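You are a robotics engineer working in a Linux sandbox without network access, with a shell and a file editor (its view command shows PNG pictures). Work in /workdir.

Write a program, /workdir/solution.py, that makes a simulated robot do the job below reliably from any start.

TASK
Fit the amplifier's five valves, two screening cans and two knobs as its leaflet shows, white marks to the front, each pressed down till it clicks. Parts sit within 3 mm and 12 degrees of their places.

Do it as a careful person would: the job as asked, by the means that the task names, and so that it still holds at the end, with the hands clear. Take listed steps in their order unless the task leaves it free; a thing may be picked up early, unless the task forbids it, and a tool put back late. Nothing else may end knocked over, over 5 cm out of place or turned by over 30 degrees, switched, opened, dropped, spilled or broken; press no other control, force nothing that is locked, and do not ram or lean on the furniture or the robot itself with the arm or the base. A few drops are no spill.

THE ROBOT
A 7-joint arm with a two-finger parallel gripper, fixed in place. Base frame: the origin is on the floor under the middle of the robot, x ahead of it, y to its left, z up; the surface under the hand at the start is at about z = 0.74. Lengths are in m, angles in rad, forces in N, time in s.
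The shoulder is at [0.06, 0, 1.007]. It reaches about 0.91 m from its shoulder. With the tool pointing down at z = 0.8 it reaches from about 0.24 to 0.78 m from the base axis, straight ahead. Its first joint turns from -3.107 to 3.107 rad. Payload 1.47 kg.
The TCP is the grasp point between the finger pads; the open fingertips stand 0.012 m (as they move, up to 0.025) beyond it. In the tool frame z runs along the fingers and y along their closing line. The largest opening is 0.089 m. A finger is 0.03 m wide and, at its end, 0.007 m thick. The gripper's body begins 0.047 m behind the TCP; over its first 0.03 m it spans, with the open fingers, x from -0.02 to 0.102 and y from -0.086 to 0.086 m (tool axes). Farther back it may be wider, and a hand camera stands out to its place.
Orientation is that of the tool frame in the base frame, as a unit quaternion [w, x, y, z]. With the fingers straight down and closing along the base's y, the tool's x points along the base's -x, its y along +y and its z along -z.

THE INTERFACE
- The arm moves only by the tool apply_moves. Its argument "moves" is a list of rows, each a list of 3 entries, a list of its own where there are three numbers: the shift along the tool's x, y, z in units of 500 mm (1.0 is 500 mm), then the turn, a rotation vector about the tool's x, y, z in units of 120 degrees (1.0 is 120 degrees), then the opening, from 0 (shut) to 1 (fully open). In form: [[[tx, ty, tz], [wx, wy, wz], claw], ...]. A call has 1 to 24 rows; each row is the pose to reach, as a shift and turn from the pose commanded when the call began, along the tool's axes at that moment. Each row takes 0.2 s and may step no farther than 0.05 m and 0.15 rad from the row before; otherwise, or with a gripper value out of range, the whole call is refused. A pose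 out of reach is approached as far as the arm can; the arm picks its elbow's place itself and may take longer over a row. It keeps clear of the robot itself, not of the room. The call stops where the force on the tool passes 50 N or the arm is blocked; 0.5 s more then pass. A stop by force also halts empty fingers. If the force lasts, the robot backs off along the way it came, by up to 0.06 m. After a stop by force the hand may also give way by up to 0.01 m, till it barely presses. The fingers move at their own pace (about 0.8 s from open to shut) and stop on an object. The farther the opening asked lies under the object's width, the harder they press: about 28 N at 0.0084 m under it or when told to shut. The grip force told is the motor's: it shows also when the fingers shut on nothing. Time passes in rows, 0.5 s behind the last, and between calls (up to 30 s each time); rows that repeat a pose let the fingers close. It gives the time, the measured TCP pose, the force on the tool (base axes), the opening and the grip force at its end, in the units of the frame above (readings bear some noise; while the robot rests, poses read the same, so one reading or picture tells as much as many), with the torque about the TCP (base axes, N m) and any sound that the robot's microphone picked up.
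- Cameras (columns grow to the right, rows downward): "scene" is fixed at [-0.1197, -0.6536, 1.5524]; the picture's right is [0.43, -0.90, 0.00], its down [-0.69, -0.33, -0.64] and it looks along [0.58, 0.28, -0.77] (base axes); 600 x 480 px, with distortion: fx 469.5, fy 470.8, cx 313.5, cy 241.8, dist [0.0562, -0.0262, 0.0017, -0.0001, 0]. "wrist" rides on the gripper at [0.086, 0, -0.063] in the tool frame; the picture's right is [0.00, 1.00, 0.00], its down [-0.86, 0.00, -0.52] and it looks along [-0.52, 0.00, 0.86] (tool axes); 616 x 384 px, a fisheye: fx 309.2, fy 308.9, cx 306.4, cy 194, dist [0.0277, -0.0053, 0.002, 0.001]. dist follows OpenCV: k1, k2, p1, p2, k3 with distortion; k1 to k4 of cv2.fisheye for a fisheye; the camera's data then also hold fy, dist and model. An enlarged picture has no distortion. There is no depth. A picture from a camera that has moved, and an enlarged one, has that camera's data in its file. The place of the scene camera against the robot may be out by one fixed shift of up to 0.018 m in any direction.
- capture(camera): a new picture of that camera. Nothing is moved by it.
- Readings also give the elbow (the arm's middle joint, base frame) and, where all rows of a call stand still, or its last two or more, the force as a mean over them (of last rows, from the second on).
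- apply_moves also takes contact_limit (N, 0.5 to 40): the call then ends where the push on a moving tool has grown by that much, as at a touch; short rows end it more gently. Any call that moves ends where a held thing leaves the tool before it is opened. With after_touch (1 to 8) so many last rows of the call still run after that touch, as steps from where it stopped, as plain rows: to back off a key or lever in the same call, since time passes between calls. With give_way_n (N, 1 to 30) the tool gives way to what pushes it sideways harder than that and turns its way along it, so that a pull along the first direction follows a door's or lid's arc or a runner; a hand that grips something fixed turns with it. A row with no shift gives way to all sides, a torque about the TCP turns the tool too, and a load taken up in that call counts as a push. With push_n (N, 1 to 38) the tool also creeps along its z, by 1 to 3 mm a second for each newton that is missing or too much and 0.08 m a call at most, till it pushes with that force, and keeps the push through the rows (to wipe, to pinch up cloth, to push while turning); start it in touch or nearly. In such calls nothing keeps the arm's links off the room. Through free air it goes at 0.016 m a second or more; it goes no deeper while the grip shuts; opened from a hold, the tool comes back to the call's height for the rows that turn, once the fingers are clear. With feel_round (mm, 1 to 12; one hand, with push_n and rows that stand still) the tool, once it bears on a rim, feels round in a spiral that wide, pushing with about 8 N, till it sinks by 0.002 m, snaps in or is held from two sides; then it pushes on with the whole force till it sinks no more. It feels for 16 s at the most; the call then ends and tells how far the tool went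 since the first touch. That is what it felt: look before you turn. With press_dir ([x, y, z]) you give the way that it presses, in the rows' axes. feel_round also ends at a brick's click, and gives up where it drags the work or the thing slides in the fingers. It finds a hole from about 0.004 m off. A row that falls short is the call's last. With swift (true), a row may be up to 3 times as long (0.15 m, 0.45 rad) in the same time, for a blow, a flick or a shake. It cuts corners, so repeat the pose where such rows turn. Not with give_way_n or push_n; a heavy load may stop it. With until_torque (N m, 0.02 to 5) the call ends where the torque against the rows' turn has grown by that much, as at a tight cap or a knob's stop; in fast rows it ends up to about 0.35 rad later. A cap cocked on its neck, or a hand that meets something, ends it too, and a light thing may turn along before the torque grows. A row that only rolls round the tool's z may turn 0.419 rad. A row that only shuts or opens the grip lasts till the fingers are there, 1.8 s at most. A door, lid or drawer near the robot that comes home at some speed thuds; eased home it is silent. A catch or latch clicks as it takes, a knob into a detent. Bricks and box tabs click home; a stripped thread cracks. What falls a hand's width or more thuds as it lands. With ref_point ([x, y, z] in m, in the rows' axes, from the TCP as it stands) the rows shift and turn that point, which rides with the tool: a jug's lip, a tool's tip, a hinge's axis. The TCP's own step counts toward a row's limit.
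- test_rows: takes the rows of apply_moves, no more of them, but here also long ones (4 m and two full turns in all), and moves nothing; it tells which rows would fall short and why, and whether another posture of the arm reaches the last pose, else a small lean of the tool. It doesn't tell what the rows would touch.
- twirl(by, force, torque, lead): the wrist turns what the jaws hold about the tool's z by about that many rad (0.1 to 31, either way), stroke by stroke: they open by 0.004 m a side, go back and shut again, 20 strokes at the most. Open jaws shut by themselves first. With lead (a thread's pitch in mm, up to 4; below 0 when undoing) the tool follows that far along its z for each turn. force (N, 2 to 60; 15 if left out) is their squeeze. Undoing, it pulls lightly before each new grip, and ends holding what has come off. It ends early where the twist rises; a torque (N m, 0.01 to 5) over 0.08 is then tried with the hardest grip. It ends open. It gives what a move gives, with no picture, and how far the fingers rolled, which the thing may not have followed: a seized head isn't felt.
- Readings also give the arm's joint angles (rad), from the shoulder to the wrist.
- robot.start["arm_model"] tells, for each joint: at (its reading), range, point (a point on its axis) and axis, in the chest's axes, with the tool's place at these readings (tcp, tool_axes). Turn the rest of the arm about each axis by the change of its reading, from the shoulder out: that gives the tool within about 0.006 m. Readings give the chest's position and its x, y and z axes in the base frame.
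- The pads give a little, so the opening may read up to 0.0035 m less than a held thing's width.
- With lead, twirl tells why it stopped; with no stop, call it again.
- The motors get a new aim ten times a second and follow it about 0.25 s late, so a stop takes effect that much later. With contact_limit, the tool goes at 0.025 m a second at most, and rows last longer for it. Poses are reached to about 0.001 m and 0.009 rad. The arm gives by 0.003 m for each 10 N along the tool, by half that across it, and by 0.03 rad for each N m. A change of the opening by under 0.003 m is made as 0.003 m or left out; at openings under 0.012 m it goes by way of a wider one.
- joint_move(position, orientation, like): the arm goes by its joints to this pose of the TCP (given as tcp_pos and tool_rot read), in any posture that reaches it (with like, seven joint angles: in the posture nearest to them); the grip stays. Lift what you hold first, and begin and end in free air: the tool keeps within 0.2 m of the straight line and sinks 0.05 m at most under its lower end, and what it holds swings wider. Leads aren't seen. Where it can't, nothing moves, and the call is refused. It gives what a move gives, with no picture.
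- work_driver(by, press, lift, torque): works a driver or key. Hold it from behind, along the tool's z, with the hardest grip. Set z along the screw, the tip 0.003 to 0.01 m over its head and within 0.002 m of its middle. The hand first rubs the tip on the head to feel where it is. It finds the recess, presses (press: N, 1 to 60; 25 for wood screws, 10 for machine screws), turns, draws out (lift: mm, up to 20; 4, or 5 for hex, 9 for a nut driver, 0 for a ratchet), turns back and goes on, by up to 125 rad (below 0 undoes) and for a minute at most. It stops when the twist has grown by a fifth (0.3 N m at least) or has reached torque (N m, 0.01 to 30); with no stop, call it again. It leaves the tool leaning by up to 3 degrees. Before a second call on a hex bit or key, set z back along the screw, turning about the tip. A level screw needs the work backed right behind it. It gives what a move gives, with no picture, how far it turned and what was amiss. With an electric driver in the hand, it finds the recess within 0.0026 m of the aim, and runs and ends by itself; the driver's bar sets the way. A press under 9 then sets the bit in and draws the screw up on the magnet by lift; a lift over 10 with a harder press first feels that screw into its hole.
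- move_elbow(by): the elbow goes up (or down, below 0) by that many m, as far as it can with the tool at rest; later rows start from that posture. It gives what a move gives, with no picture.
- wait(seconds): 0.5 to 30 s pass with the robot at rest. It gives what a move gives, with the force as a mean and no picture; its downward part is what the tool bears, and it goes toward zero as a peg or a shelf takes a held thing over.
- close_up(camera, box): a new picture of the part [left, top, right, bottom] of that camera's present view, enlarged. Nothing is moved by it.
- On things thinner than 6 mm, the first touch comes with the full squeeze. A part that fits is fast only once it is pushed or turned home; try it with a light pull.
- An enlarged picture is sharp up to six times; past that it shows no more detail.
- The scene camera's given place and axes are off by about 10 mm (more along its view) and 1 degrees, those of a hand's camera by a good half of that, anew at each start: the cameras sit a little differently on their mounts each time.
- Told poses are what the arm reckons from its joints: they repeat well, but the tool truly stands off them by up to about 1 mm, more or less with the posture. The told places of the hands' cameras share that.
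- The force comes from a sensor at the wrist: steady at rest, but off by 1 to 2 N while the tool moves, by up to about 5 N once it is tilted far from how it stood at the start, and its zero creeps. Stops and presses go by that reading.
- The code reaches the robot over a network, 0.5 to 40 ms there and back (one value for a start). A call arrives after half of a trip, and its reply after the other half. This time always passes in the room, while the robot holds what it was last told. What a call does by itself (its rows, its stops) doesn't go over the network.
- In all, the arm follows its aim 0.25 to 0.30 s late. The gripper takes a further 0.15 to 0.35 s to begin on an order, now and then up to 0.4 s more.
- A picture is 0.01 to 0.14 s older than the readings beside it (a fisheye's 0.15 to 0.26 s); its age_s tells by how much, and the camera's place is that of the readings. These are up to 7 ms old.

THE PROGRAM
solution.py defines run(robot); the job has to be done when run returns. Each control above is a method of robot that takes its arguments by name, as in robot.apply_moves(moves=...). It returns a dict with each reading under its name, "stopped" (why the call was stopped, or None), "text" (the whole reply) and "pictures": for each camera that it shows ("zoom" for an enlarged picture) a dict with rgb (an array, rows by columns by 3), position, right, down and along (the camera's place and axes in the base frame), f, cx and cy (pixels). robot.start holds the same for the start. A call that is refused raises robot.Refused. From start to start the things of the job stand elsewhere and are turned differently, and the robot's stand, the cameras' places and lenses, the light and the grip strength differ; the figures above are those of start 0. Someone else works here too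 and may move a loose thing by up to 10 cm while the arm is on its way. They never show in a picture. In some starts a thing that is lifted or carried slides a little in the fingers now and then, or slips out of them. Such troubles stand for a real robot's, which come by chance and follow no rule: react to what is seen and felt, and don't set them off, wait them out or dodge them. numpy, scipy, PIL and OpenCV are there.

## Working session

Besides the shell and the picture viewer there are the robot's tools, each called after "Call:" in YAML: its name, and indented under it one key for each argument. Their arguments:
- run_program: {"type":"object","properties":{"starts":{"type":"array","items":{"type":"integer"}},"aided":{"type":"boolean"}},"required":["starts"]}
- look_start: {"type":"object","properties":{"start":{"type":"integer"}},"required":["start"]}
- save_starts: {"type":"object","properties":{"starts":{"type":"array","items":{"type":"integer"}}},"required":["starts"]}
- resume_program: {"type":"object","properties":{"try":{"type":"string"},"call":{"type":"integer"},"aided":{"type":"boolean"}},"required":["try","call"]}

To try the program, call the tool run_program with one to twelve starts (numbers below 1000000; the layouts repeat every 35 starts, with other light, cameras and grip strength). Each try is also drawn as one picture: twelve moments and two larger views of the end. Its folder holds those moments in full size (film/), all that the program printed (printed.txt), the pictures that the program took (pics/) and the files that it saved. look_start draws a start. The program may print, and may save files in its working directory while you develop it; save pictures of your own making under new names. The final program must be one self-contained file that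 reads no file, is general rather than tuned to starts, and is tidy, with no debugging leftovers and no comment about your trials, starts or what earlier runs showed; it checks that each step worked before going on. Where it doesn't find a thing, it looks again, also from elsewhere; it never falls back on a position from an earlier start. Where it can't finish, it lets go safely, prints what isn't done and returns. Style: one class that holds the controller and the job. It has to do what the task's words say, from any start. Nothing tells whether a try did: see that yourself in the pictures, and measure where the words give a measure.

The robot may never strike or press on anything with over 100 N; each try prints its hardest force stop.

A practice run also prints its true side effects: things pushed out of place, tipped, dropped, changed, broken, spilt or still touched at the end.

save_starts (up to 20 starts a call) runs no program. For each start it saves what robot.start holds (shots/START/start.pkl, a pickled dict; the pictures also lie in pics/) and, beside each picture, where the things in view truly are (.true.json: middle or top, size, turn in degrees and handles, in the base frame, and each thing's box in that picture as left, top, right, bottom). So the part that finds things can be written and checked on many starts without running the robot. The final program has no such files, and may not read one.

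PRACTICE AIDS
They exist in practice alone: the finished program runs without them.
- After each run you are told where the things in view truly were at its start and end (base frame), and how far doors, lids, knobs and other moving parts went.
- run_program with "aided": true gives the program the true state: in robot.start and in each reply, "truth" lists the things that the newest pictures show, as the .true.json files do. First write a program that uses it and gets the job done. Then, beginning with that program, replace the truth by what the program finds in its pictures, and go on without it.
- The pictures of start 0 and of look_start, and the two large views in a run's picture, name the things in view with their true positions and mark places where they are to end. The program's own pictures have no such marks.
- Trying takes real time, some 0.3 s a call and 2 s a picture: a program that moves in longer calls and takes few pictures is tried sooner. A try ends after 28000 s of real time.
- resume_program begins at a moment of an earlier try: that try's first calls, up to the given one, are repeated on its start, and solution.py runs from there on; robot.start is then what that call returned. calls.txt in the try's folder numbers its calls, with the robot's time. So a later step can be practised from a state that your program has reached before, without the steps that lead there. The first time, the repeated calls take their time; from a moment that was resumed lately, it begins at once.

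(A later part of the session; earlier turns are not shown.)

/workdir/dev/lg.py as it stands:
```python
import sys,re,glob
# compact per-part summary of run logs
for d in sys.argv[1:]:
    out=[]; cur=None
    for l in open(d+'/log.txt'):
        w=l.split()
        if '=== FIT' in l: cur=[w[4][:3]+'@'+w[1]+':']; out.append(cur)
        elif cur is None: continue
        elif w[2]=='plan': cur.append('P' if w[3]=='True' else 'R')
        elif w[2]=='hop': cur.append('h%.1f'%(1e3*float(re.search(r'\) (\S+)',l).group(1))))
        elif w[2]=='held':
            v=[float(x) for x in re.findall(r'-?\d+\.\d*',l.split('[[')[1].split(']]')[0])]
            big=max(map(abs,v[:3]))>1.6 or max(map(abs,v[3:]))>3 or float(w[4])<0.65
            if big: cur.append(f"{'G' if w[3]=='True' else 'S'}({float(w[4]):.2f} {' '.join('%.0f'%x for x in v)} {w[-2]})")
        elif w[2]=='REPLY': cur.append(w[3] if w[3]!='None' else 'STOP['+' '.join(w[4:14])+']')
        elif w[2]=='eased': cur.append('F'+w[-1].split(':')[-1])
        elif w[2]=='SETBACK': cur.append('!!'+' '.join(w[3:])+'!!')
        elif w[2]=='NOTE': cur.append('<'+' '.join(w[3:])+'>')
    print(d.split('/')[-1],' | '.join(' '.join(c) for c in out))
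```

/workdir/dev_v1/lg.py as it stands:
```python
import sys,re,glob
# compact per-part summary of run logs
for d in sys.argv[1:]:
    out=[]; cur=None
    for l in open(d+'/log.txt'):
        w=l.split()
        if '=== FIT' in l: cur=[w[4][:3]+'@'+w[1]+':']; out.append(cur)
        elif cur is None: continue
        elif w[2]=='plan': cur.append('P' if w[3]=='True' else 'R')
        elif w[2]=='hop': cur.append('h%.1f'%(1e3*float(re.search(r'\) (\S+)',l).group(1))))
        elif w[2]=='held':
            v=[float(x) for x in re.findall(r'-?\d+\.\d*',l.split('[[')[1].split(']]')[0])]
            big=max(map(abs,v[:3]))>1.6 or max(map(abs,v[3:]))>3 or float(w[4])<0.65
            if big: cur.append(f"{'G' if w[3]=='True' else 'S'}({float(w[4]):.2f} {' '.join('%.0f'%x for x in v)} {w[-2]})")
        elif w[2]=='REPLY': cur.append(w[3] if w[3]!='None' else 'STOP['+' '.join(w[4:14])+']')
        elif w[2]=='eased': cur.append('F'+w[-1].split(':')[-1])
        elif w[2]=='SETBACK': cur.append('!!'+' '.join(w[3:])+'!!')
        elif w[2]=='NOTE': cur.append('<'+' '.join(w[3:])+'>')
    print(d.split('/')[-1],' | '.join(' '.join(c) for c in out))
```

Call:
run_program:
  starts: [20,25,27,29,31,33]
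  aided: true

```text
start 20: the program ran to its end; ended at 298 s after 134 calls; force stops 0; side effects: none; picture: runs/029_start20/film.png
truly, at the start (base frame, m): brown based valve middle [0.582, 0.174, 0.798], turned -70.0 degrees; black based valve middle [0.507, 0.174, 0.796], turned -40.0 degrees; black based valve middle [0.541, -0.299, 0.796], turned -143.0 degrees; red valve middle [0.467, -0.295, 0.784], turned -58.0 degrees; red valve middle [0.432, 0.174, 0.784], turned -125.0 degrees; screening can middle [0.538, 0.284, 0.78], turned -94.0 degrees; screening can middle [0.613, -0.427, 0.76], turned 145.0 degrees; pointer knob middle [0.34, 0.153, 0.749], turned -129.0 degrees; pointer knob middle [0.359, -0.366, 0.749], turned -143.0 degrees; amplifier chassis middle [0.55, -0.07, 0.792], turned -90.0 degrees; long valve rack middle [0.507, 0.174, 0.751], turned -90.0 degrees; short valve rack middle [0.504, -0.297, 0.751], turned -93.0 degrees
truly, at the end (base frame, m): brown based valve middle [0.582, 0.174, 0.798], turned -70.0 degrees; black based valve middle [0.507, 0.174, 0.796], turned -40.0 degrees; black based valve middle [0.541, -0.299, 0.796], turned -143.0 degrees; red valve middle [0.467, -0.295, 0.784], turned -58.0 degrees; red valve middle [0.432, 0.174, 0.784], turned -125.0 degrees; screening can middle [0.538, 0.284, 0.78], turned -94.0 degrees; screening can middle [0.613, -0.427, 0.76], turned 145.0 degrees; pointer knob middle [0.435, 0.102, 0.749], turned -50.0 degrees; pointer knob middle [0.359, -0.366, 0.749], turned -143.0 degrees; long valve rack middle [0.507, 0.174, 0.751], turned -90.0 degrees; amplifier chassis middle [0.55, -0.07, 0.792], turned -90.0 degrees
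Setback: the knob slipped out of the fingers.
Setback: the knob cannot be reached.
Setback: the knob cannot be reached.
Setback: the knob cannot be reached.
Setback: the knob cannot be reached.
Setback: the knob cannot be reached.
FAILED 7 knob

start 25: the program ran to its end; ended at 1073 s after 573 calls; force stops 0; side effects: none; picture: runs/029_start25/film.png
truly, at the start (base frame, m): brown based valve middle [0.595, 0.158, 0.798], turned -77.0 degrees; black based valve middle [0.521, 0.167, 0.796], turned -47.0 degrees; black based valve middle [0.65, -0.305, 0.796], turned -145.0 degrees; red valve middle [0.575, -0.299, 0.784], turned -60.0 degrees; red valve middle [0.446, 0.175, 0.784], turned -132.0 degrees; screening can middle [0.677, 0.285, 0.78], turned -89.0 degrees; screening can middle [0.631, -0.399, 0.76], turned -146.0 degrees; pointer knob middle [0.54, 0.276, 0.749], turned -179.0 degrees; pointer knob middle [0.451, -0.342, 0.749], turned -43.0 degrees; short valve rack middle [0.612, -0.302, 0.751], turned -95.0 degrees
truly, at the end (base frame, m): brown based valve middle [0.595, 0.158, 0.798], turned -77.0 degrees; black based valve middle [0.521, 0.167, 0.796], turned -47.0 degrees; black based valve middle [0.65, -0.305, 0.796], turned -145.0 degrees; red valve middle [0.575, -0.299, 0.784], turned -60.0 degrees; red valve middle [0.446, 0.175, 0.784], turned -132.0 degrees; screening can middle [0.677, 0.285, 0.78], turned -89.0 degrees; screening can middle [0.631, -0.399, 0.76], turned -146.0 degrees; pointer knob middle [0.531, 0.01, 0.799], turned -90.0 degrees; pointer knob middle [0.531, -0.15, 0.799], turned -90.0 degrees; amplifier chassis middle [0.6, -0.07, 0.792], turned -90.0 degrees; short valve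 rack middle [0.612, -0.302, 0.751], turned -95.0 degrees; amplifier leaflet middle [0.851, 0.011, 0.873], turned -90.0 degrees; long valve rack middle [0.521, 0.167, 0.751], turned -97.0 degrees
Setback: the knob slipped out of the fingers.
Setback: the knob slipped out of the fingers.
Setback: the knob slipped out of the fingers.

start 27: the program ran to its end; ended at 945 s after 562 calls; force stops 0; side effects: none; picture: runs/029_start27/film.png
truly, at the start (base frame, m): brown based valve middle [0.666, 0.156, 0.798], turned -70.0 degrees; black based valve middle [0.591, 0.156, 0.796], turned -40.0 degrees; black based valve middle [0.609, -0.295, 0.796], turned -141.0 degrees; red valve middle [0.534, -0.294, 0.784], turned -56.0 degrees; red valve middle [0.516, 0.156, 0.784], turned -125.0 degrees; screening can middle [0.625, 0.273, 0.76], turned -41.0 degrees; screening can middle [0.568, -0.387, 0.78], turned -77.0 degrees; pointer knob middle [0.366, 0.197, 0.749], turned -169.0 degrees; pointer knob middle [0.39, -0.309, 0.749], turned -52.0 degrees; amplifier chassis middle [0.6, -0.07, 0.792], turned -90.0 degrees; short valve rack middle [0.571, -0.295, 0.751], turned -91.0 degrees; long valve rack middle [0.591, 0.156, 0.751], turned -90.0 degrees
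truly, at the end (base frame, m): brown based valve middle [0.666, 0.156, 0.798], turned -70.0 degrees; black based valve middle [0.591, 0.156, 0.796], turned -40.0 degrees; black based valve middle [0.609, -0.295, 0.796], turned -141.0 degrees; red valve middle [0.534, -0.294, 0.784], turned -56.0 degrees; red valve middle [0.516, 0.156, 0.784], turned -125.0 degrees; screening can middle [0.625, 0.273, 0.76], turned -41.0 degrees; screening can middle [0.568, -0.387, 0.78], turned -77.0 degrees; pointer knob middle [0.531, 0.01, 0.799], turned -89.0 degrees; pointer knob middle [0.531, -0.15, 0.799], turned -90.0 degrees; amplifier chassis middle [0.6, -0.07, 0.792], turned -90.0 degrees; short valve rack middle [0.571, -0.295, 0.751], turned -91.0 degrees; amplifier leaflet middle [0.866, -0.085, 0.873], turned -92.0 degrees; long valve rack middle [0.591, 0.156, 0.751], turned -90.0 degrees
Setback: the knob slipped out of the fingers.
Setback: the knob was not where it had been.
Setback: the knob slipped out of the fingers.
Setback: the knob did not click.
Setback: the knob was not where it had been.

start 29: the program ran to its end; ended at 1172 s after 688 calls; force stops 2, the hardest at 59 N; side effects: none; picture: runs/029_start29/film.png
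truly, at the start (base frame, m): brown based valve middle [0.612, 0.207, 0.798], turned -72.0 degrees; black based valve middle [0.537, 0.21, 0.796], turned -42.0 degrees; black based valve middle [0.547, -0.27, 0.796], turned -140.0 degrees; red valve middle [0.472, -0.27, 0.784], turned -55.0 degrees; red valve middle [0.462, 0.213, 0.784], turned -127.0 degrees; screening can middle [0.599, 0.328, 0.76], turned 165.0 degrees; screening can middle [0.601, -0.384, 0.78], turned -111.0 degrees; pointer knob middle [0.322, 0.192, 0.749], turned -123.0 degrees; pointer knob middle [0.533, -0.39, 0.749], turned -16.0 degrees; amplifier chassis middle [0.55, -0.02, 0.792], turned -90.0 degrees; long valve rack middle [0.537, 0.21, 0.751], turned -92.0 degrees
truly, at the end (base frame, m): brown based valve middle [0.612, 0.207, 0.798], turned -72.0 degrees; black based valve middle [0.537, 0.21, 0.796], turned -42.0 degrees; black based valve middle [0.547, -0.27, 0.796], turned -140.0 degrees; red valve middle [0.472, -0.27, 0.784], turned -55.0 degrees; red valve middle [0.462, 0.213, 0.784], turned -127.0 degrees; screening can middle [0.599, 0.328, 0.76], turned 165.0 degrees; screening can middle [0.601, -0.384, 0.78], turned -111.0 degrees; pointer knob middle [0.481, -0.1, 0.799], turned -89.0 degrees; pointer knob middle [0.481, 0.06, 0.799], turned -90.0 degrees; amplifier chassis middle [0.55, -0.02, 0.792], turned -90.0 degrees; short valve rack middle [0.51, -0.27, 0.751], turned -90.0 degrees; amplifier leaflet middle [0.815, -0.126, 0.873], turned -84.0 degrees; long valve rack middle [0.537, 0.21, 0.751], turned -92.0 degrees
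Setback: the knob slipped out of the fingers.
Setback: the knob did not click.
Setback: the knob was not where it had been.
Setback: the hand met something on its way.
Setback: the knob cannot be reached.
Setback: the knob cannot be reached.
Setback: the knob cannot be reached.
Setback: the knob was not where it had been.
Setback: the knob slipped out of the fingers.

start 31: the program ran to its end; ended at 1133 s after 628 calls; force stops 0; side effects: none; picture: runs/029_start31/film.png
truly, at the start (base frame, m): brown based valve middle [0.714, 0.213, 0.798], turned -67.0 degrees; black based valve middle [0.639, 0.208, 0.796], turned -37.0 degrees; black based valve middle [0.771, -0.248, 0.796], turned -131.0 degrees; red valve middle [0.697, -0.261, 0.784], turned -46.0 degrees; red valve middle [0.564, 0.204, 0.784], turned -122.0 degrees; screening can middle [0.628, 0.3, 0.78], turned -101.0 degrees; screening can middle [0.63, -0.388, 0.78], turned -71.0 degrees; pointer knob middle [0.473, 0.317, 0.749], turned 177.0 degrees; pointer knob middle [0.533, -0.256, 0.749], turned -9.0 degrees; amplifier chassis middle [0.65, -0.02, 0.792], turned -90.0 degrees
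truly, at the end (base frame, m): brown based valve middle [0.714, 0.213, 0.798], turned -67.0 degrees; black based valve middle [0.639, 0.208, 0.796], turned -37.0 degrees; black based valve middle [0.771, -0.248, 0.796], turned -131.0 degrees; red valve middle [0.697, -0.261, 0.784], turned -46.0 degrees; red valve middle [0.564, 0.204, 0.784], turned -122.0 degrees; screening can middle [0.628, 0.3, 0.78], turned -101.0 degrees; screening can middle [0.63, -0.388, 0.78], turned -71.0 degrees; pointer knob middle [0.581, 0.06, 0.799], turned -90.0 degrees; pointer knob middle [0.581, -0.1, 0.799], turned -90.0 degrees; amplifier chassis middle [0.65, -0.02, 0.792], turned -90.0 degrees; short valve rack middle [0.734, -0.255, 0.751], turned -81.0 degrees; long valve rack middle [0.639, 0.208, 0.751], turned -87.0 degrees; amplifier leaflet middle [0.915, 0.085, 0.873], turned -94.0 degrees
Setback: the knob slipped out of the fingers.
Setback: the knob was not where it had been.
Setback: the knob slipped out of the fingers.

start 33: the program ran to its end; ended at 573 s after 363 calls; force stops 0; side effects: none; picture: runs/029_start33/film.png
truly, at the start (base frame, m): brown based valve middle [0.664, 0.21, 0.798], turned -74.0 degrees; black based valve middle [0.589, 0.215, 0.796], turned -44.0 degrees; black based valve middle [0.601, -0.267, 0.796], turned -143.0 degrees; red valve middle [0.526, -0.263, 0.784], turned -58.0 degrees; red valve middle [0.514, 0.221, 0.784], turned -129.0 degrees; screening can middle [0.627, 0.341, 0.78], turned -80.0 degrees; screening can middle [0.584, -0.368, 0.78], turned -103.0 degrees; pointer knob middle [0.506, 0.338, 0.749], turned -122.0 degrees; pointer knob middle [0.372, -0.32, 0.749], turned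 -68.0 degrees; long valve rack middle [0.589, 0.215, 0.751], turned -94.0 degrees; amplifier chassis middle [0.6, -0.02, 0.792], turned -90.0 degrees
truly, at the end (base frame, m): brown based valve middle [0.664, 0.21, 0.798], turned -74.0 degrees; black based valve middle [0.589, 0.215, 0.796], turned -44.0 degrees; black based valve middle [0.601, -0.267, 0.796], turned -143.0 degrees; red valve middle [0.527, -0.263, 0.784], turned -58.0 degrees; red valve middle [0.514, 0.221, 0.784], turned -129.0 degrees; screening can middle [0.627, 0.341, 0.78], turned -80.0 degrees; screening can middle [0.584, -0.368, 0.78], turned -103.0 degrees; pointer knob middle [0.531, 0.06, 0.799], turned -87.0 degrees; pointer knob middle [0.422, 0.18, 0.749], turned -164.0 degrees; amplifier chassis middle [0.6, -0.02, 0.792], turned -90.0 degrees; long valve rack middle [0.589, 0.215, 0.751], turned -94.0 degrees
Setback: the knob slipped out of the fingers.
Setback: the knob slipped out of the fingers.
Setback: the knob slipped out of the fingers.
Setback: the knob cannot be reached.
Setback: the knob cannot be reached.
Setback: the knob cannot be reached.
Setback: the knob cannot be reached.
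FAILED 8 knob
```

```bash
cd /workdir; python dev/lg.py runs/029* | sed 's/|/\n   /g'
```

```text
029_start20 kno@c55: P thud <dropped [ 112. -172. -55.] T180 [193. 295. -55.] T0> !!the knob slipped out of the fingers!! 
    kno@c92: !!the knob cannot be reached!! 
    kno@c100: !!the knob cannot be reached!! 
    kno@c108: !!the knob cannot be reached!! 
    kno@c116: !!the knob cannot be reached!! 
    kno@c124: !!the knob cannot be reached!! <FAILED [ 112. -172. -55.] T180 [193. 295. -55.] T0>
029_start25 kno@c35: P thud <dropped [ 139. -312. -50.] T101 [150. 273. -54.] T0> !!the knob slipped out of the fingers!! 
    kno@c84: R <put T24 [206. 199. -54.] T0 [150. 273. -54.] T0> P thud !!the knob slipped out of the fingers!! 
    kno@c191: R <put T45 [215. 188. -54.] T0 [150. 273. -54.] T0> P S(0.93 -0 -1 -3 0 1 3 d41) h0.9 snap F23/4 
    kno@c359: P thud <dropped [ 70. -79. -4.] T0 [115. 164. -50.] T101> !!the knob slipped out of the fingers!! 
    kno@c417: R G(0.41 -0 -1 2 -0 -0 0 d61) <put T45 [ 70. -79. -4.] T0 [204. 204. -54.] T0> P h3.2 snap F19/5
029_start27 kno@c35: P thud <dropped [ 271. -236. -53.] T0 [210. 239. -53.] T0> !!the knob slipped out of the fingers!! 
    kno@c74: P h1.0 F26/4 snap F33/7 
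    kno@c144: P !!the knob was not where it had been!! 
    kno@c170: P thud <dropped [ 69. -80. -3.] T0 [194. 131. -48.] T101> !!the knob slipped out of the fingers!! 
    kno@c227: R G(0.63 -0 1 1 0 0 0 d38) S(0.85 -11 0 -2 0 -2 -0 d39) <put T25 [ 69. -80. -3.] T0 [ 183. -190. -49.] T101> R <put T45 [ 69. -80. -3.] T0 [232. 231. -48.] T104> P G(0.55 -0 -0 0 -0 0 -0 d57) S(0.60 -25 -0 -14 0 25 0 d58) S(0.62 0 -0 -0 0 0 -0 d59) h-6.0 S(0.61 -0 0 0 0 0 -0 d60) F10/6 !!the knob did not click!! 
    kno@c490: !!the knob was not where it had been!! 
    kno@c510: P h0.4 snap F24/5
029_start29 kno@c49: P thud <dropped [ 207. -185. -49.] T101 [ 17. 371. -53.] T0> !!the knob slipped out of the fingers!! 
    kno@c104: P G(0.54 -3 0 0 -0 0 -0 d18) S(0.51 -15 2 -5 4 24 0 d19) S(0.53 -0 -0 -0 0 0 -0 d20) h1.8 S(0.48 0 0 -0 -0 0 -0 d21) F-1/2 F42/4 !!the knob did not click!! 
    kno@c190: !!the knob was not where it had been!! 
    kno@c225: P STOP[stopped in row 2: the force on the tool passed] h22.5 S(0.92 4 -1 1 -4 -10 -2 d57) STOP[stopped in row 2: the force on the tool passed] !!the hand met something on its way!! 
    kno@c461: P h0.8 snap F23/6 
    kno@c506: !!the knob cannot be reached!! 
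    kno@c514: !!the knob cannot be reached!! 
    kno@c522: !!the knob cannot be reached!! 
    kno@c530: !!the knob was not where it had been!! 
    kno@c552: R G(0.97 1 0 0 -0 0 16 d79) thud <dropped [ 185. -233. -53.] T0 [ 68. -79. -3.] T0> !!the knob slipped out of the fingers!! 
    kno@c638: P h10.1 h3.4 snap F21/3
029_start31 kno@c35: P thud <dropped [ 132. -276. -49.] T101 [117. 235. -53.] T0> !!the knob slipped out of the fingers!! 
    kno@c86: R G(0.54 -1 -1 0 -0 0 -0 d16) S(0.62 -16 -17 -20 -17 17 -0 d17) !!the knob was not where it had been!! 
    kno@c164: R <put T24 [174. 36. -53.] T0 [117. 235. -53.] T0> P h0.6 snap F22/4 
    kno@c369: P thud <dropped [ 69. -81. -3.] T0 [135. 160. -53.] T180> !!the knob slipped out of the fingers!! 
    kno@c413: R <put T118 [ 69. -81. -3.] T0 [ 184. -108. -48.] T101> R <put T24 [ 69. -81. -3.] T0 [177. 48. -53.] T0> P h9.4 h2.6 snap F17/4
029_start33 kno@c41: P thud <dropped [ 175. -334. -54.] T0 [228. 300. -54.] T0> !!the knob slipped out of the fingers!! 
    kno@c84: P h0.8 F29/4 snap F32/7 
    kno@c153: P thud <dropped [ 70. -81. -4.] T0 [186. 325. -54.] T180> !!the knob slipped out of the fingers!! 
    kno@c204: R thud !!the knob slipped out of the fingers!! 
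    kno@c259: R <put T180 [ 70. -81. -4.] T0 [ 180. -200. -54.] T180> !!the knob cannot be reached!! 
    kno@c323: !!the knob cannot be reached!! 
    kno@c335: !!the knob cannot be reached!! 
    kno@c347: !!the knob cannot be reached!! <FAILED [ 70. -81. -4.] T0 [ 180. -200. -54.] T180>
```

```bash
cd /workdir; cut -c1-230 runs/029_start29/log.txt | sed -n 12,110p
```

```text
98s c49 part red valve [ 78. 250. -11.] tilt 0 0.5929 False
98s c49 part knob [ 227. -212.  -52.] tilt 0 0.8251 False
98s c49 part red valve [  88. -233.  -10.] tilt 0 0.9046 False
98s c49 === FIT knob [ 68. -80. -12.]
113s c56 refit knob 0.8470 [[321.3 192.2 741.2] [  0.    0.  146.8]] d5 0.0887
113s c56 plan True [[-0.6  0.2 32.3] [174.7 -23.   24.6]] [[481.   60.7 790.2] [  -0.    -0.  -179.9]] [-0. -0.  0.]
118s c60 refit knob 0.8516 [[-0.  -0.7  0.1] [-0.  0. -0.]] d6 0.0464
132s c73 held True 0.9092 [[ 0.3 -0.7 -0.1] [-0.1 -0.4  0.1]] d7 0.0231
136s c75 REPLY thud None [[317.8 198.3 912.2] [ -68.4 -155.5   -7.3]] 0.0292 [ 0.63 -0.29  0.21]
139s c77 NOTE dropped [ 207. -185.  -49.] T101 [ 17. 371. -53.] T0
140s c78 SETBACK the knob slipped out of the fingers
156s c85 scan s8 2 15.4043
172s c92 refit knob 0.5076 [[342.9 167.1 740.3] [ 0.  -0.1  0. ]] d9 0.0887
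178s c96 refit knob 0.4765 [[343.  167.2 740.2] [ 0.  -0.1 -0. ]] d10 0.0887
184s c100 refit knob 0.4615 [[342.9 167.  740.2] [ 0.1 -0.1 -0. ]] d11 0.0887
188s c104 refit knob 0.4435 [[342.5 166.9 740.7] [ 0.1 -0.1 -0. ]] d12 0.0887
188s c104 part knob [ 206. -187.  -52.] tilt 0 0.4435 False
188s c104 === FIT knob [ 68. -80. -12.]
202s c112 refit knob 0.5174 [[343.1 167.3 740.5] [ 0.1 -0.2 55. ]] d13 0.0887
208s c116 refit knob 0.4846 [[343.2 167.2 740.5] [ 0.  -0.2 55. ]] d14 0.0887
213s c120 refit knob 0.4365 [[342.9 167.1 740.3] [ 0.1 -0.2 55. ]] d15 0.0887
218s c124 refit knob 0.4304 [[342.6 167.  740.4] [ 0.1 -0.2 55. ]] d16 0.0887
218s c124 plan True [[ 0.1 -0.  30.9] [-178.6   12.5   12.5]] [[481.   60.7 790.2] [  -0.    -0.  -179.9]] [-0.  0.  0.]
223s c128 refit knob 0.4468 [[-2.7  0.5 -0.1] [-0.  0.  0.]] d17 0.0461
238s c141 held True 0.5376 [[-3.2  0.5  0.1] [-0.1  0.1 -0. ]] d18 0.0337
244s c145 held False 0.5128 [[-14.7   1.7  -4.6] [ 3.5 24.2  0. ]] d19 0.0337
244s c145 goal tick 0.0087 [[ 68.2 -80.  -12. ] [0. 0. 0.]]
250s c151 held False 0.5337 [[-0.  -0.4 -0.1] [ 0.  0. -0.]] d20 0.0337
250s c151 goal tick 0.0009 [[ 67.6 -80.1 -12. ] [0. 0. 0.]]
254s c155 hop (0, 0, 0) 0.0018 [[0.2 0.3 1.8] [ 0.1  0.1 -0.1]]
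254s c156 held False 0.4765 [[ 0.  0. -0.] [-0.  0. -0.]] d21 0.0337
254s c156 off [[0.2 0.3 1.8] [ 0.   0.1 -0.1]]
259s c162 eased 0.8173 [-0.6  2.2 -0.8]  832.3:5/1 832.3:12/4 831.0:13/5 828.6:16/7 827.9:18/7 817.3:-1/2
290s c189 eased 0.8413 [ 1.3 -0.6  2.1]  839.9:5/1 840.0:9/1 840.1:15/3 840.1:18/3 840.0:24/4 840.1:26/3 840.0:31/4 839.7:34/4 839.8:37/4 839.7:42/4
291s c190 SETBACK the knob did not click
291s c190 === FIT knob [ 68. -80. -12.]
301s c197 refit knob 0.2385 [[483.8  66.5 790.2] [   0.     0.  -179.9]] d22 0.0000
315s c203 scan s23 2 19.4866
332s c210 refit knob 0.2755 [[588.2 296.9 740.1] [ 0. -0.  0.]] d24 0.0000
353s c218 refit knob 0.3447 [[570.6 172.2 781. ] [ 79.6  77.  -64.5]] d25 0.0000
363s c225 refit knob 0.2387 [[553.9 165.  814. ] [ 80.2  77.1 -65.1]] d26 0.0000
363s c225 SETBACK the knob was not where it had been
363s c225 === FIT knob [ 68. -80. -12.]
376s c231 scan s27 2 30.1236
393s c238 refit knob 0.2186 [[ 597.3 -234.9  740.2] [ 0. -0.  0.]] d28 0.0000
412s c245 refit knob 0.1578 [[575.1 -62.5 823. ] [-52.7  64.7  65.1]] d29 0.0000
422s c252 refit knob 0.2899 [[ 592.4 -399.   751.6] [ 81.2  65.8 -77.4]] d30 0.0000
434s c259 scan s31 2 42.0555
450s c266 refit knob 0.3063 [[567.8 303.8 739.8] [ 0. -0. -0.]] d32 0.0000
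470s c274 refit knob 0.3570 [[583.5 176.4 760.7] [ 61.8  59.5 -76.3]] d33 0.0000
485s c281 refit knob 0.2012 [[468.6  71.4 810.1] [  -0.    -0.1 -180. ]] d34 0.0000
499s c287 scan s35 2 50.3004
516s c294 refit knob 0.1839 [[ 604.9 -237.8  740.2] [ 0. -0. -0.]] d36 0.0000
536s c302 refit knob 0.3310 [[ 529.  -252.9  790.5] [-62.6  58.9  77.4]] d37 0.0000
547s c309 refit knob 0.2470 [[582.2 -26.8 810.2] [   0.   -0. -180.]] d38 0.0000
561s c315 scan s39 2 62.1379
571s c322 refit knob 0.4116 [[ 154.4 -146.4  740.3] [ 0.  0. -0.]] d40 0.0000
592s c329 refit knob 0.2052 [[515.1 -78.3 821.2] [  -0.  -179.9    0. ]] d41 0.0000
606s c335 refit knob 0.2211 [[ 503.3 -156.8  809.5] [   1.3   -7.6 -179.8]] d42 0.0000
620s c341 scan s43 2 71.6476
637s c348 refit knob 0.2566 [[561.1 307.7 740.4] [-0. -0.  0.]] d44 0.0000
657s c356 refit knob 0.2587 [[563.1 197.3 781.8] [-72.5  68.8  71. ]] d45 0.0000
668s c364 refit knob 0.3325 [[557.3 177.3 769. ] [ 60.7  60.1 -75. ]] d46 0.0000
681s c371 scan s47 2 81.0090
705s c381 refit knob 0.2610 [[ 522.1 -293.5  798.1] [ 59.8  59.5 -76.5]] d48 0.0000
716s c388 refit knob 0.2550 [[ 760.7 -335.5  756.5] [ 56.6  89.9 -45.8]] d49 0.0000
730s c395 scan s50 2 90.0795
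746s c402 refit knob 0.4228 [[504.  735.5 740.3] [0. 0. 0.]] d51 0.0000
758s c410 refit knob 0.4655 [[474.1 730.3 752.7] [ 11.2  77.5 -13.8]] d52 0.0000
758s c410 part knob [  65. -747.  -48.] tilt 78 0.4655 True
777s c418 refit knob 0.6774 [[ 531.7 -387.4  740.6] [0. 0. 0.]] d53 0.0000
777s c418 plan True [[ 0.  0. 30.] [175. -42.  -0.]] [[481.   60.7 790.2] [  -0.    -0.  -179.9]] [ 0. -0. -0.]
786s c422 refit knob 0.8787 [[0.7 0.4 0.1] [-0. -0. -0.]] d54 0.0452
796s c430 held True 0.9401 [[-0.4 -0.5  0. ] [-0.  -0.2 -1.8]] d55 0.0236
804s c434 held False 0.8624 [[ 0.5 -0.1 -0.4] [0.  0.  0.4]] d56 0.0236
804s c434 goal tick 0.0015 [[ 68. -80. -12.] [0. 0. 0.]]
809s c440 REPLY None stopped in row 2: the force on the tool passed its limit at 52 N (the readings are from after the stop); the commanded pose is now the measured one [[484.8  60.9 843. ] [ 39.7 175.1  -0.7]] 0.0236 [0.  0.7 0.3
809s c440 hop (0, 0, 0) 0.0225 [[-4.  -0.9 22.5] [ 0.1  0.1 -0.1]]
810s c442 held False 0.9163 [[ 3.5 -1.2  1.3] [ -4.5 -10.   -1.7]] d57 0.0236
810s c442 goal tick 0.0057 [[ 68. -80. -12.] [0. 0. 0.]]
815s c448 held False 0.9477 [[0.  0.2 0.1] [0.1 0.  0.1]] d58 0.0236
815s c448 goal tick 0.0004 [[ 68. -80. -12.] [0. 0. 0.]]
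819s c452 REPLY None stopped in row 2: the force on the tool passed its limit at 59 N (the readings are from after the stop); the commanded pose is now the measured one [[485.2  64.7 844.3] [ 35.  164.5  -2.9]] 0.0236 [-0.9  1.  -
819s c452 SETBACK the hand met something on its way
826s c456 held False 0.9158 [[-1.2 -0.5  0.4] [-0.2 -0.6  0.1]] d59 0.0236
834s c461 === FIT knob [ 68. -80. -12.]
846s c469 refit knob 0.8746 [[ 532.2 -387.2  741.3] [  -0.     0.1 -103.5]] d60 0.0464
846s c469 plan True [[ 0.1 -0.  31. ] [-177.    23.3   12.4]] [[481.   60.7 790.2] [  -0.    -0.  -179.9]] [ 0. -0. -0.]
854s c473 refit knob 0.8862 [[ 1.1 -0.8 -0.3] [-0. -0. -0.]] d61 0.0461
868s c485 held True 0.9235 [[-0.3 -0.8  0. ] [-0.1 -0.2  1.1]] d62 0.0231
876s c489 held False 0.9249 [[ 0.5  0.1 -0.3] [0.  0.  0.1]] d63 0.0231
876s c489 goal tick 0.0023 [[ 67.3 -80.3 -12. ] [0. 0. 0.]]
882s c495 hop (0, 0, 0) 0.0008 [[ 0.  -0.1  0.8] [-0.1  0.1 -0.1]]
882s c496 held False 0.9108 [[ 0.3 -0.  -0.2] [ 0.  -0.1  0.1]] d64 0.0231
882s c496 off [[ 0.3 -0.1  0.6] [-0.1  0.1  0.1]]
887s c502 REPLY snap None [[480.7  60.5 821.3] [ 23.7 169.6  -1.9]] 0.0231 [-5.7 -0.5 23.3]
888s c504 eased 0.8213 [5.2 2.5 0.5]  822.7:5/3 822.6:9/5 822.6:12/5 822.5:17/5 822.4:20/5 821.3:23/6
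892s c506 === FIT knob [ 68.  80. -12.]
900s c514 refit knob 0.4885 [[473.7 729.9 752.8] [  9.7  77.6 -11.9]] d65 0.0464
```

```bash
cd /workdir; for s in 25 27 31 33; do echo "== $s"; grep -vE "goal tick|hop|eased| off |chassis|part (red|bl|br|scr)" runs/029_start$s/log.txt | cut -c1-170; done | head -230
```

```text
== 25
40s c29 scan s1 2 2.4189
64s c35 scan s2 2 10.6049
64s c35 part knob [  61. -345.  -52.] tilt 0 0.7382 False
64s c35 part knob [149. 271. -52.] tilt 0 0.6597 False
64s c35 === FIT knob [ 68. -80. -12.]
85s c42 refit knob 0.8539 [[539.4 275.4 740.3] [ 0. -0.  0.]] d3 0.0888
85s c42 plan True [[ 0.   0.  30.3] [178.5 -23.5  -0. ]] [[532.6  10.6 791.5] [  -0.    -0.  -179.9]] [-0. -0. -0.]
92s c46 refit knob 0.8198 [[-0.6 -0.4  0.5] [-0.  -0.1 -0. ]] d4 0.0460
105s c57 held True 0.9271 [[ 0.2 -0.7  0.2] [-0.  -0.2  0.3]] d5 0.0232
108s c59 REPLY thud None [[537.3 293.2 908.9] [127.9 100.1 -16.2]] 0.0292 [-0.25  0.03  0.23]
111s c61 NOTE dropped [ 139. -312.  -50.] T101 [150. 273. -54.] T0
112s c62 SETBACK the knob slipped out of the fingers
127s c69 scan s6 2 18.1676
143s c76 refit knob 0.3372 [[461.1 245.4 741.7] [ 0.  0. -0.]] d7 0.0888
163s c84 refit knob 0.7367 [[463.  234.9 756.4] [-85.5  72.2  69.6]] d8 0.0888
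163s c84 part knob [ 139. -314.  -49.] tilt 102 0.7367 True
163s c84 === FIT knob [ 68. -80. -12.]
174s c92 refit knob 0.8104 [[463.2 234.2 756.4] [-84.1  73.1  68.6]] d9 0.0888
174s c92 plan False [[-19.4  -0.    7.5] [ -0.  123.5   0. ]] [[ 384.9 -269.5  748.1] [  38.9    0.  -175.7]] [-0. -0.  0.]
180s c96 refit knob 0.9092 [[-0.1  0.2  0.4] [-0.1 -0.  -0. ]] d10 0.0460
195s c109 held True 0.7662 [[-0.1 -1.3  0.8] [-0.5 -0.1  0. ]] d11 0.0329
203s c113 held False 0.8760 [[ 0.  -0.1 -0.2] [-0.4 -0.  -0. ]] d12 0.0329
225s c128 scan s13 2 30.8222
242s c135 refit knob 0.8246 [[ 396.6 -268.   741.4] [0.1 0.  0. ]] d14 0.0455
242s c135 part knob [204. 198. -53.] tilt 0 0.8246 False
242s c135 NOTE put T24 [206. 199. -54.] T0 [150. 273. -54.] T0
259s c143 refit knob 0.7004 [[ 396.7 -267.4  741.5] [   0.     0.1 -162.3]] d15 0.0455
259s c143 plan True [[ 0.  0. 30.] [178.5 -23.5  -0. ]] [[532.6  10.6 791.5] [  -0.    -0.  -179.9]] [ 0. -0. -0.]
270s c147 refit knob 0.7732 [[-0.   0.4  0.2] [-0. -0. -0.]] d16 0.0455
285s c160 held True 0.9079 [[-0.8 -0.4 -0.1] [-0.  -0.2 -0.4]] d17 0.0232
289s c162 REPLY thud the held thing left the tool; the commanded pose is now the measured one [[ 435.  -226.9  922.1] [  97.  -151.5    0.4]] 0.0000 [0.6 1.3 0.1]
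289s c162 SETBACK the knob slipped out of the fingers
301s c169 scan s18 2 34.0938
317s c176 refit knob 0.2821 [[ 443.9 -168.9  741.3] [-0. -0. -0.]] d19 0.0888
337s c184 refit knob 0.4119 [[ 435.  -162.3  753.8] [ 27.6  74.5 -34. ]] d20 0.0888
353s c191 refit knob 0.2046 [[637.7 -82.9 805.6] [  22.3    7.1 -178.5]] d21 0.0888
353s c191 === FIT knob [ 68. -80. -12.]
367s c197 scan s22 2 43.3387
384s c204 refit knob 0.2950 [[ 444.1 -168.8  741.3] [ 0. -0. -0.]] d23 0.0888
405s c212 refit knob 0.1625 [[ 518.6 -292.9  753.8] [ 3.6 77.9 -4.4]] d24 0.0888
415s c220 refit knob 0.3246 [[ 440.6 -173.9  755.6] [-82.7  80.3  63.1]] d25 0.0888
429s c227 scan s26 2 53.1833
452s c234 refit knob 0.1409 [[636.5 148.6 765.1] [   0.   -0. -180.]] d27 0.0888
460s c241 refit knob 0.1646 [[621.2  22.1 828.3] [117.2  40.7 -94.9]] d28 0.0888
473s c247 scan s29 2 64.1812
489s c254 refit knob 0.3754 [[ 444.7 -169.6  741.1] [-0. -0.  0.]] d30 0.0888
510s c262 refit knob 0.8177 [[ 435.  -161.8  757.1] [ 35.4  96.2 -30.1]] d31 0.0888
510s c262 part knob [159.  98. -48.] tilt 101 0.8177 True
522s c270 refit knob 0.7892 [[ 434.7 -161.4  756.6] [ 35.   96.4 -29.7]] d32 0.0888
522s c270 plan False [[-15.3   0.   -1. ] [120.6  -0.  133.6]] [[ 385.7 -264.8  752.6] [  52.4   21.7 -126.4]] [ 0.  0. -0.]
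530s c274 refit knob 0.9006 [[-0.5  0.   0.3] [ 0.9 -0.   0.2]] d33 0.0465
545s c287 held True 0.8550 [[-0.2 -0.   0.8] [0.1 0.2 0. ]] d34 0.0324
552s c291 held False 0.8627 [[-0.5 -1.  -0.4] [ 0.  0. -0.]] d35 0.0324
572s c306 scan s36 2 75.4488
588s c313 refit knob 0.8396 [[ 386.  -256.7  741.5] [ 0. -0. -0.]] d37 0.0465
588s c313 part knob [215. 187. -52.] tilt 0 0.8396 False
588s c313 NOTE put T45 [215. 188. -54.] T0 [150. 273. -54.] T0
606s c321 refit knob 0.8567 [[ 386.3 -256.8  741.1] [  0.1   0.1 -76.5]] d38 0.0465
606s c321 plan True [[ 0.  0. 30.] [178.5 -23.5  -0. ]] [[532.6  10.6 791.5] [  -0.    -0.  -179.9]] [0. 0. 0.]
614s c325 refit knob 0.8391 [[-0.5 -0.2  0.3] [ 0. -0.  0.]] d39 0.0465
629s c338 held True 0.8863 [[0.8 0.3 0.1] [-0.  -0.   0.7]] d40 0.0232
637s c342 held False 0.9329 [[-0.4 -1.1 -3.1] [0.3 0.6 2.8]] d41 0.0232
643s c348 held False 0.9171 [[ 0.   0.1 -0.1] [ 0.1 -0.   0. ]] d42 0.0232
648s c354 REPLY snap None [[533.7   9.7 824.3] [ 28.8 177.5   0. ]] 0.0232 [-4.3  0.6 23.3]
653s c359 === FIT knob [ 68.  80. -12.]
671s c367 refit knob 0.8080 [[ 452.  -340.4  741.7] [ 0.1 -0.  -0. ]] d43 0.0465
671s c367 plan True [[ 0.  0. 30.] [180.   0.   0.]] [[ 532.8 -149.4  791.5] [  -0.    -0.  -179.9]] [ 0. -0. -0.]
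680s c371 refit knob 0.8513 [[0.1 0.1 0.2] [-0. -0. -0.]] d44 0.0465
695s c384 held True 0.9205 [[ 0.4  0.4 -0.1] [ 0.  -0.3 -0.1]] d45 0.0239
699s c386 REPLY thud None [[ 451.5 -362.1  915.1] [-59.9 138.3 -10.3]] 0.0299 [-0.16  0.17  1.23]
702s c388 NOTE dropped [ 70. -79.  -4.] T0 [115. 164. -50.] T101
703s c389 SETBACK the knob slipped out of the fingers
716s c396 scan s46 2 80.9594
732s c403 refit knob 0.3901 [[ 489.1 -234.2  741.6] [ 0. -0. -0.]] d47 0.0888
756s c410 refit knob 0.1590 [[ 572.6 -126.1  808. ] [  14.    19.4 -178.4]] d48 0.0888
771s c417 refit knob 0.3630 [[ 491.1 -233.8  738.7] [ 7.7 -3.   0. ]] d49 0.0888
771s c417 === FIT knob [ 68.  80. -12.]
786s c424 scan s50 2 90.5530
812s c431 refit knob 0.2582 [[ 487.3 -241.2  765.7] [  -0.   -0. -180.]] d51 0.0888
828s c439 refit knob 0.2982 [[ 488.4 -231.6  765.4] [ 0. -0.  0.]] d52 0.0888
843s c446 scan s53 2 100.7685
868s c452 refit knob 0.1954 [[522.1  22.4 818.9] [ 3.4 -7.  -0.2]] d54 0.0888
879s c458 refit knob 0.2861 [[520.8  33.7 815.4] [ 44.7  68.7 -55.2]] d55 0.0888
892s c464 scan s56 2 111.8253
908s c471 refit knob 0.4022 [[ 489.2 -234.2  741.3] [-0. -0.  0.]] d57 0.0888
935s c479 refit knob 0.7506 [[ 477.9 -232.9  756.3] [  1.4 100.7  -2.9]] d58 0.0888
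935s c479 part knob [114. 164. -49.] tilt 101 0.7506 True
949s c487 refit knob 0.7504 [[ 477.5 -232.7  755.9] [  2.2 100.7  -3.5]] d59 0.0888
949s c487 plan False [[-16.   0.  -1.] [120.8  -0.  133.5]] [[ 387.6 -269.5  752.6] [  68.9    0.  -166.3]] [ 0.  0. -0.]
955s c491 refit knob 0.7038 [[-0.2 -0.5 -0.6] [-0.5  0.  -0.1]] d60 0.0460
970s c504 held True 0.4085 [[-0.3 -1.   1.6] [-0. -0.  0.]] d61 0.0324
978s c508 held False 0.9113 [[-1.2 -0.1 -1.1] [ 0.   0.8 -0. ]] d62 0.0324
999s c523 scan s63 2 126.2257
1016s c530 refit knob 0.8266 [[ 398.4 -272.3  741.8] [ 0. -0. -0.]] d64 0.0465
1016s c530 part knob [202. 203. -52.] tilt 0 0.8266 False
1016s c530 NOTE put T45 [ 70. -79.  -4.] T0 [204. 204. -54.] T0
1033s c538 refit knob 0.8300 [[ 398.6 -272.4  741.9] [   0.     0.  -120.4]] d65 0.0465
1033s c538 plan True [[ 0.  0. 30.] [180.   0.   0.]] [[ 532.8 -149.4  791.5] [  -0.    -0.  -179.9]] [ 0. -0. -0.]
1043s c542 refit knob 0.8172 [[0.  0.2 0.2] [-0. -0. -0.]] d66 0.0465
1050s c547 held True 0.9267 [[ 1.1 -0.3 -0. ] [-0.  -0.3 -0. ]] d67 0.0239
1055s c551 held False 0.9192 [[ 0.3 -0.5 -0.3] [-0.  -0.  -0.1]] d68 0.0239
1062s c558 held False 0.9057 [[-0.2 -0.4  0.1] [-0. -0. -0.]] d69 0.0239
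1067s c564 REPLY snap None [[ 533.2 -149.9  821.1] [ -0.7 179.3  -0.5]] 0.0239 [-5.1  1.8 18.9]
== 27
42s c29 scan s1 2 2.4648
64s c35 scan s2 2 9.9958
64s c35 part knob [210. 238. -52.] tilt 0 0.7879 False
64s c35 part knob [ 234. -267.  -52.] tilt 0 0.7129 False
64s c35 === FIT knob [ 68. -80. -12.]
85s c42 refit knob 0.7055 [[365.6 197.5 739.4] [ 0.  -0.2  0. ]] d3 0.0888
85s c42 plan True [[ 0.  0. 30.] [178.5 -23.5  -0. ]] [[531.6  10.  790. ] [  -0.   -0. -180.]] [-0. -0. -0.]
92s c46 refit knob 0.8676 [[-0.5  0.3  0.1] [-0. -0. -0.]] d4 0.0456
102s c55 held True 0.9361 [[-0.2  0.7  0.1] [-0.  -0.1  0.6]] d5 0.0232
106s c57 REPLY thud None [[378.9 208.4 908.9] [126.1 119.3 -12.2]] 0.0291 [ 0.06  0.03 -0.03]
109s c59 NOTE dropped [ 271. -236.  -53.] T0 [210. 239. -53.] T0
110s c60 SETBACK the knob slipped out of the fingers
124s c67 scan s6 2 16.9276
141s c74 refit knob 0.8772 [[328.7 167.1 741.2] [-0.  0.  0.]] d7 0.0888
141s c74 part knob [ 271. -237.  -51.] tilt 0 0.8772 False
141s c74 === FIT knob [ 68. -80. -12.]
157s c82 refit knob 0.8714 [[328.6 167.  741.2] [  -0.1   -0.1 -130.1]] d8 0.0888
157s c82 plan True [[-0.1 -0.  31. ] [-175.1  -32.5  -12.2]] [[531.6  10.  790. ] [  -0.   -0. -180.]] [ 0. -0.  0.]
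167s c86 refit knob 0.9039 [[0.  0.1 0.1] [ 0.  0. -0.]] d9 0.0464
182s c99 held True 0.9371 [[ 0.7 -0.7 -0.1] [ 0.1 -0.1  1. ]] d10 0.0237
186s c103 held False 0.9386 [[ 0.5  0.  -0.4] [ 0.   0.  -1.1]] d11 0.0237
193s c110 held False 0.9131 [[ 0.1 -0.2 -0. ] [ 0.1 -0.   0.4]] d12 0.0237
220s c139 REPLY snap None [[529.   10.1 832. ] [-38.3 174.8  -0.4]] 0.0000 [-6.9 -0.5 32.7]
224s c144 === FIT knob [ 68.  80. -12.]
238s c152 refit knob 0.7039 [[ 388.9 -306.9  741. ] [ 0.1 -0.  -0. ]] d13 0.0000
238s c152 plan True [[ 0.  0. 30.] [180.   0.   0.]] [[ 531.6 -150.   790. ] [  -0.   -0. -180.]] [ 0. -0. -0.]
248s c156 refit knob 0.1270 [[ 0.  -0.9 -0. ] [0. 0. 0.]] d14 0.0456
259s c163 scan s15 2 21.1870
275s c170 refit knob 0.6874 [[ 367.  -227.4  740.4] [-0.  0.  0.]] d16 0.0456
275s c170 part knob [233. 157. -52.] tilt 0 0.6874 False
275s c170 SETBACK the knob was not where it had been
275s c170 === FIT knob [ 68.  80. -12.]
292s c178 refit knob 0.8405 [[ 367.2 -227.4  740.2] [  -0.     0.1 -127.9]] d17 0.0456
292s c178 plan True [[ 0.  0. 30.] [180.   0.   0.]] [[ 531.6 -150.   790. ] [  -0.   -0. -180.]] [ 0. -0. -0.]
302s c182 refit knob 0.8605 [[-0.  -0.   0.2] [ 0. -0. -0.]] d18 0.0456
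316s c195 held True 0.8780 [[ 0.8 -1.2  0. ] [ 0.1 -0.2  0.2]] d19 0.0240
319s c197 REPLY thud None [[ 353.6 -230.5  919.3] [-69.7 151.6  -0.8]] 0.0301 [ 0.12  0.02 -0.01]
322s c199 NOTE dropped [ 69. -80.  -3.] T0 [194. 131. -48.] T101
322s c199 SETBACK the knob slipped out of the fingers
335s c206 scan s20 2 24.4117
350s c213 refit knob 0.3988 [[ 408.  -206.2  740.1] [-0. -0.  0.]] d21 0.0888
374s c220 refit knob 0.3467 [[504.8 -10.7 812.4] [-7.  -2.8 -0. ]] d22 0.0888
389s c227 refit knob 0.4277 [[ 407.3 -205.5  740.1] [  0.1   0.1 180. ]] d23 0.0888
389s c227 === FIT knob [ 68.  80. -12.]
404s c234 scan s24 2 34.4984
420s c241 refit knob 0.4201 [[ 407.4 -201.2  739.8] [-0.  0. -0.]] d25 0.0888
439s c248 refit knob 0.2404 [[ 582.1 -121.3  813.5] [102.2  72.3 -68. ]] d26 0.0888
453s c255 refit knob 0.4563 [[ 407.7 -205.4  740. ] [   0.    0. -180.]] d27 0.0888
460s c259 refit knob 0.3947 [[ 408.6 -203.5  740.2] [  -0.    0. -180.]] d28 0.0888
471s c266 scan s29 2 44.2521
494s c272 refit knob 0.2255 [[522.9  23.8 810.2] [-0. -0. -0.]] d30 0.0888
503s c278 refit knob 0.3424 [[521.1  35.2 814.5] [ 46.8  67.7 -57.7]] d31 0.0888
516s c284 scan s32 2 52.8207
532s c291 refit knob 0.3768 [[ 408.3 -202.6  740.2] [-0.  0.  0.]] d33 0.0888
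554s c299 refit knob 0.2408 [[676.3 182.  773.9] [ 27.8  74.5 -34.3]] d34 0.0888
565s c307 refit knob 0.4773 [[ 403.9 -207.9  752.1] [-65.8  49.1  93.6]] d35 0.0888
565s c307 part knob [199. 129. -47.] tilt 71 0.4773 True
577s c315 refit knob 0.4427 [[ 402.6 -189.9  757.8] [ 66.8  92.8 -50. ]] d36 0.0888
577s c315 plan False [[-17.9  -0.    4.1] [ -0.  116.4   0. ]] [[419.5 134.  746.7] [ 19.6  19.6 -88.4]] [0. 0. 0.]
585s c319 refit knob 0.4050 [[ 0.2  0.4 -0.3] [-3.4 -0.  -1.1]] d37 0.0461
599s c332 held True 0.6292 [[-0.3  0.9  0.9] [0.  0.3 0. ]] d38 0.0195
606s c336 held False 0.8489 [[-10.8   0.1  -2.3] [ 0.1 -1.9 -0. ]] d39 0.0192
628s c351 scan s40 2 64.8405
644s c358 refit knob 0.4189 [[418.4 119.2 739.8] [ 0. -0. -0.]] d41 0.0464
664s c366 refit knob 0.8208 [[408.  121.4 755.5] [ 11.8 101.2  -9.6]] d42 0.0464
664s c366 part knob [ 183. -189.  -48.] tilt 102 0.8208 True
664s c366 NOTE put T25 [ 69. -80.  -3.] T0 [ 183. -190.  -49.] T101
677s c374 refit knob 0.7772 [[407.7 121.6 755.8] [ 12.8 101.  -10.4]] d43 0.0464
677s c374 plan False [[-17.7  -0.   -0. ] [ -0.  103.4   0. ]] [[ 383.  -264.2  751.2] [  46.7   27.  -112.7]] [ 0.  0. -0.]
682s c378 refit knob 0.8786 [[ 0.3  0.1 -0.2] [-2.  -0.1 -0.4]] d44 0.0464
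693s c387 held True 0.7732 [[-0.1 -0.8  0.3] [-0.1 -0.3  0. ]] d45 0.0323
699s c391 held False 0.7333 [[-0.2 -1.4  0.5] [-0.2 -0.1 -0. ]] d46 0.0323
719s c403 scan s47 2 75.0414
735s c410 refit knob 0.4924 [[ 366.5 -301.9  740. ] [ 0.  0. -0.]] d48 0.0464
742s c414 refit knob 0.4904 [[ 366.2 -301.8  740.1] [ 0.  0. -0.]] d49 0.0464
748s c418 refit knob 0.4718 [[ 366. -302.  740.] [ 0. -0.  0.]] d50 0.0464
753s c422 refit knob 0.4689 [[ 366.  -301.8  740.1] [ 0.  -0.1  0. ]] d51 0.0464
753s c422 part knob [234. 232. -52.] tilt 0 0.4689 False
753s c422 NOTE put T45 [ 69. -80.  -3.] T0 [232. 231. -48.] T104
767s c430 refit knob 0.5065 [[ 367.4 -303.1  740.1] [  0.   -0.1 -25. ]] d52 0.0464
774s c434 refit knob 0.4888 [[ 367.3 -303.   740.2] [ -0.   -0.1 -25. ]] d53 0.0464
779s c438 refit knob 0.4442 [[ 366.8 -302.9  740.6] [  0.   -0.1 -25. ]] d54 0.0464
784s c442 refit knob 0.4416 [[ 366.6 -302.6  741.2] [  0.   -0.1 -25. ]] d55 0.0464
784s c442 plan True [[ 0.  0. 30.] [180.   0.   0.]] [[ 531.6 -150.   790. ] [  -0.   -0. -180.]] [0. 0. 0.]
790s c446 refit knob 0.4516 [[-1.3  0.  -0. ] [-0. -0.  0.]] d56 0.0464
804s c459 held True 0.5489 [[-0.  -0.3  0.1] [-0.   0.3 -0. ]] d57 0.0328
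812s c463 held False 0.5984 [[-24.6  -0.4 -13.8] [ 0.1 24.6  0. ]] d58 0.0328
817s c469 held False 0.6235 [[ 0.  -0.2 -0. ] [ 0.  0. -0.]] d59 0.0328
820s c472 held False 0.6082 [[-0.  0.  0.] [ 0.1  0.  -0. ]] d60 0.0328
840s c490 SETBACK the knob did not click
840s c490 === FIT knob [ 68.  80. -12.]
850s c497 refit knob 0.1640 [[ 538.4 -152.7  790. ] [   0.   -0. -180.]] d61 0.0000
865s c503 scan s62 2 80.1085
881s c510 refit knob 0.8469 [[ 444.2 -226.9  739.7] [ 0.  0. -0.]] d63 0.0000
881s c510 part knob [155. 157. -53.] tilt 0 0.8469 False
881s c510 SETBACK the knob was not where it had been
881s c510 === FIT knob [ 68.  80. -12.]
898s c518 refit knob 0.8364 [[ 443.5 -227.   739.9] [  -0.     0.2 -163.3]] d64 0.0000
898s c518 plan True [[ 0.  0. 30.] [180.   0.   0.]] [[ 531.6 -150.   790. ] [  -0.   -0. -180.]] [ 0. -0. -0.]
908s c522 refit knob 0.8181 [[ 0.1 -0.2  0.1] [-0. -0. -0.]] d65 0.0461
922s c535 held True 0.8888 [[ 0.1 -1.2  0.1] [ 0.1 -0.1  0.6]] d66 0.0240
927s c539 held False 0.9142 [[0.1 0.6 0. ] [ 0. -0. -0.]] d67 0.0240
933s c546 held False 0.8746 [[ 0.1 -0.1  0.1] [ 0.1 -0.  -0. ]] d68 0.0240
938s c553 REPLY snap None [[ 531.2 -150.5  817.9] [  1.1 179.1  -0.4]] 0.0240 [-4.5  1.  23.5]
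== 31
42s c29 scan s1 2 2.3806
63s c35 scan s2 2 8.8424
63s c35 part knob [ 178. -336.  -52.] tilt 0 0.7656 False
63s c35 part knob [118. 234. -52.] tilt 0 0.7132 False
63s c35 === FIT knob [ 68. -80. -12.]
82s c42 refit knob 0.8211 [[472.4 315.  740.7] [ 0.1 -0.  -0. ]] d3 0.0888
82s c42 plan True [[ 0.  0. 30.] [179.6 -12.6  -0. ]] [[582.   59.1 790.4] [  -0.   -0. -180.]] [-0.  0. -0.]
90s c46 refit knob 0.8358 [[-0.3 -0.1  0.1] [-0. -0.  0.]] d4 0.0459
101s c55 held True 0.9267 [[ 0.8 -0.6 -0. ] [-0.  -0.5 -1. ]] d5 0.0235
104s c57 REPLY thud None [[490.8 310.5 913.5] [130.9 110.4   3.1]] 0.0289 [-0.12  0.   -0.06]
107s c59 NOTE dropped [ 132. -276.  -49.] T101 [117. 235. -53.] T0
108s c60 SETBACK the knob slipped out of the fingers
123s c67 scan s6 2 15.7698
138s c74 refit knob 0.4925 [[520.  252.6 740.6] [-0. -0.  0.]] d7 0.0888
145s c78 refit knob 0.4427 [[518.4 252.6 740.4] [ 0.  0. -0.]] d8 0.0888
150s c82 refit knob 0.4502 [[516.8 252.6 740.6] [ 0.  0. -0.]] d9 0.0888
155s c86 refit knob 0.4329 [[515.9 252.8 740.7] [ 0.1  0.1 -0. ]] d10 0.0888
155s c86 part knob [ 134. -274.  -52.] tilt 0 0.4329 False
155s c86 === FIT knob [ 68. -80. -12.]
168s c94 refit knob 0.4563 [[517.9 253.4 740.9] [ 0.1  0.1 55. ]] d11 0.0888
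```

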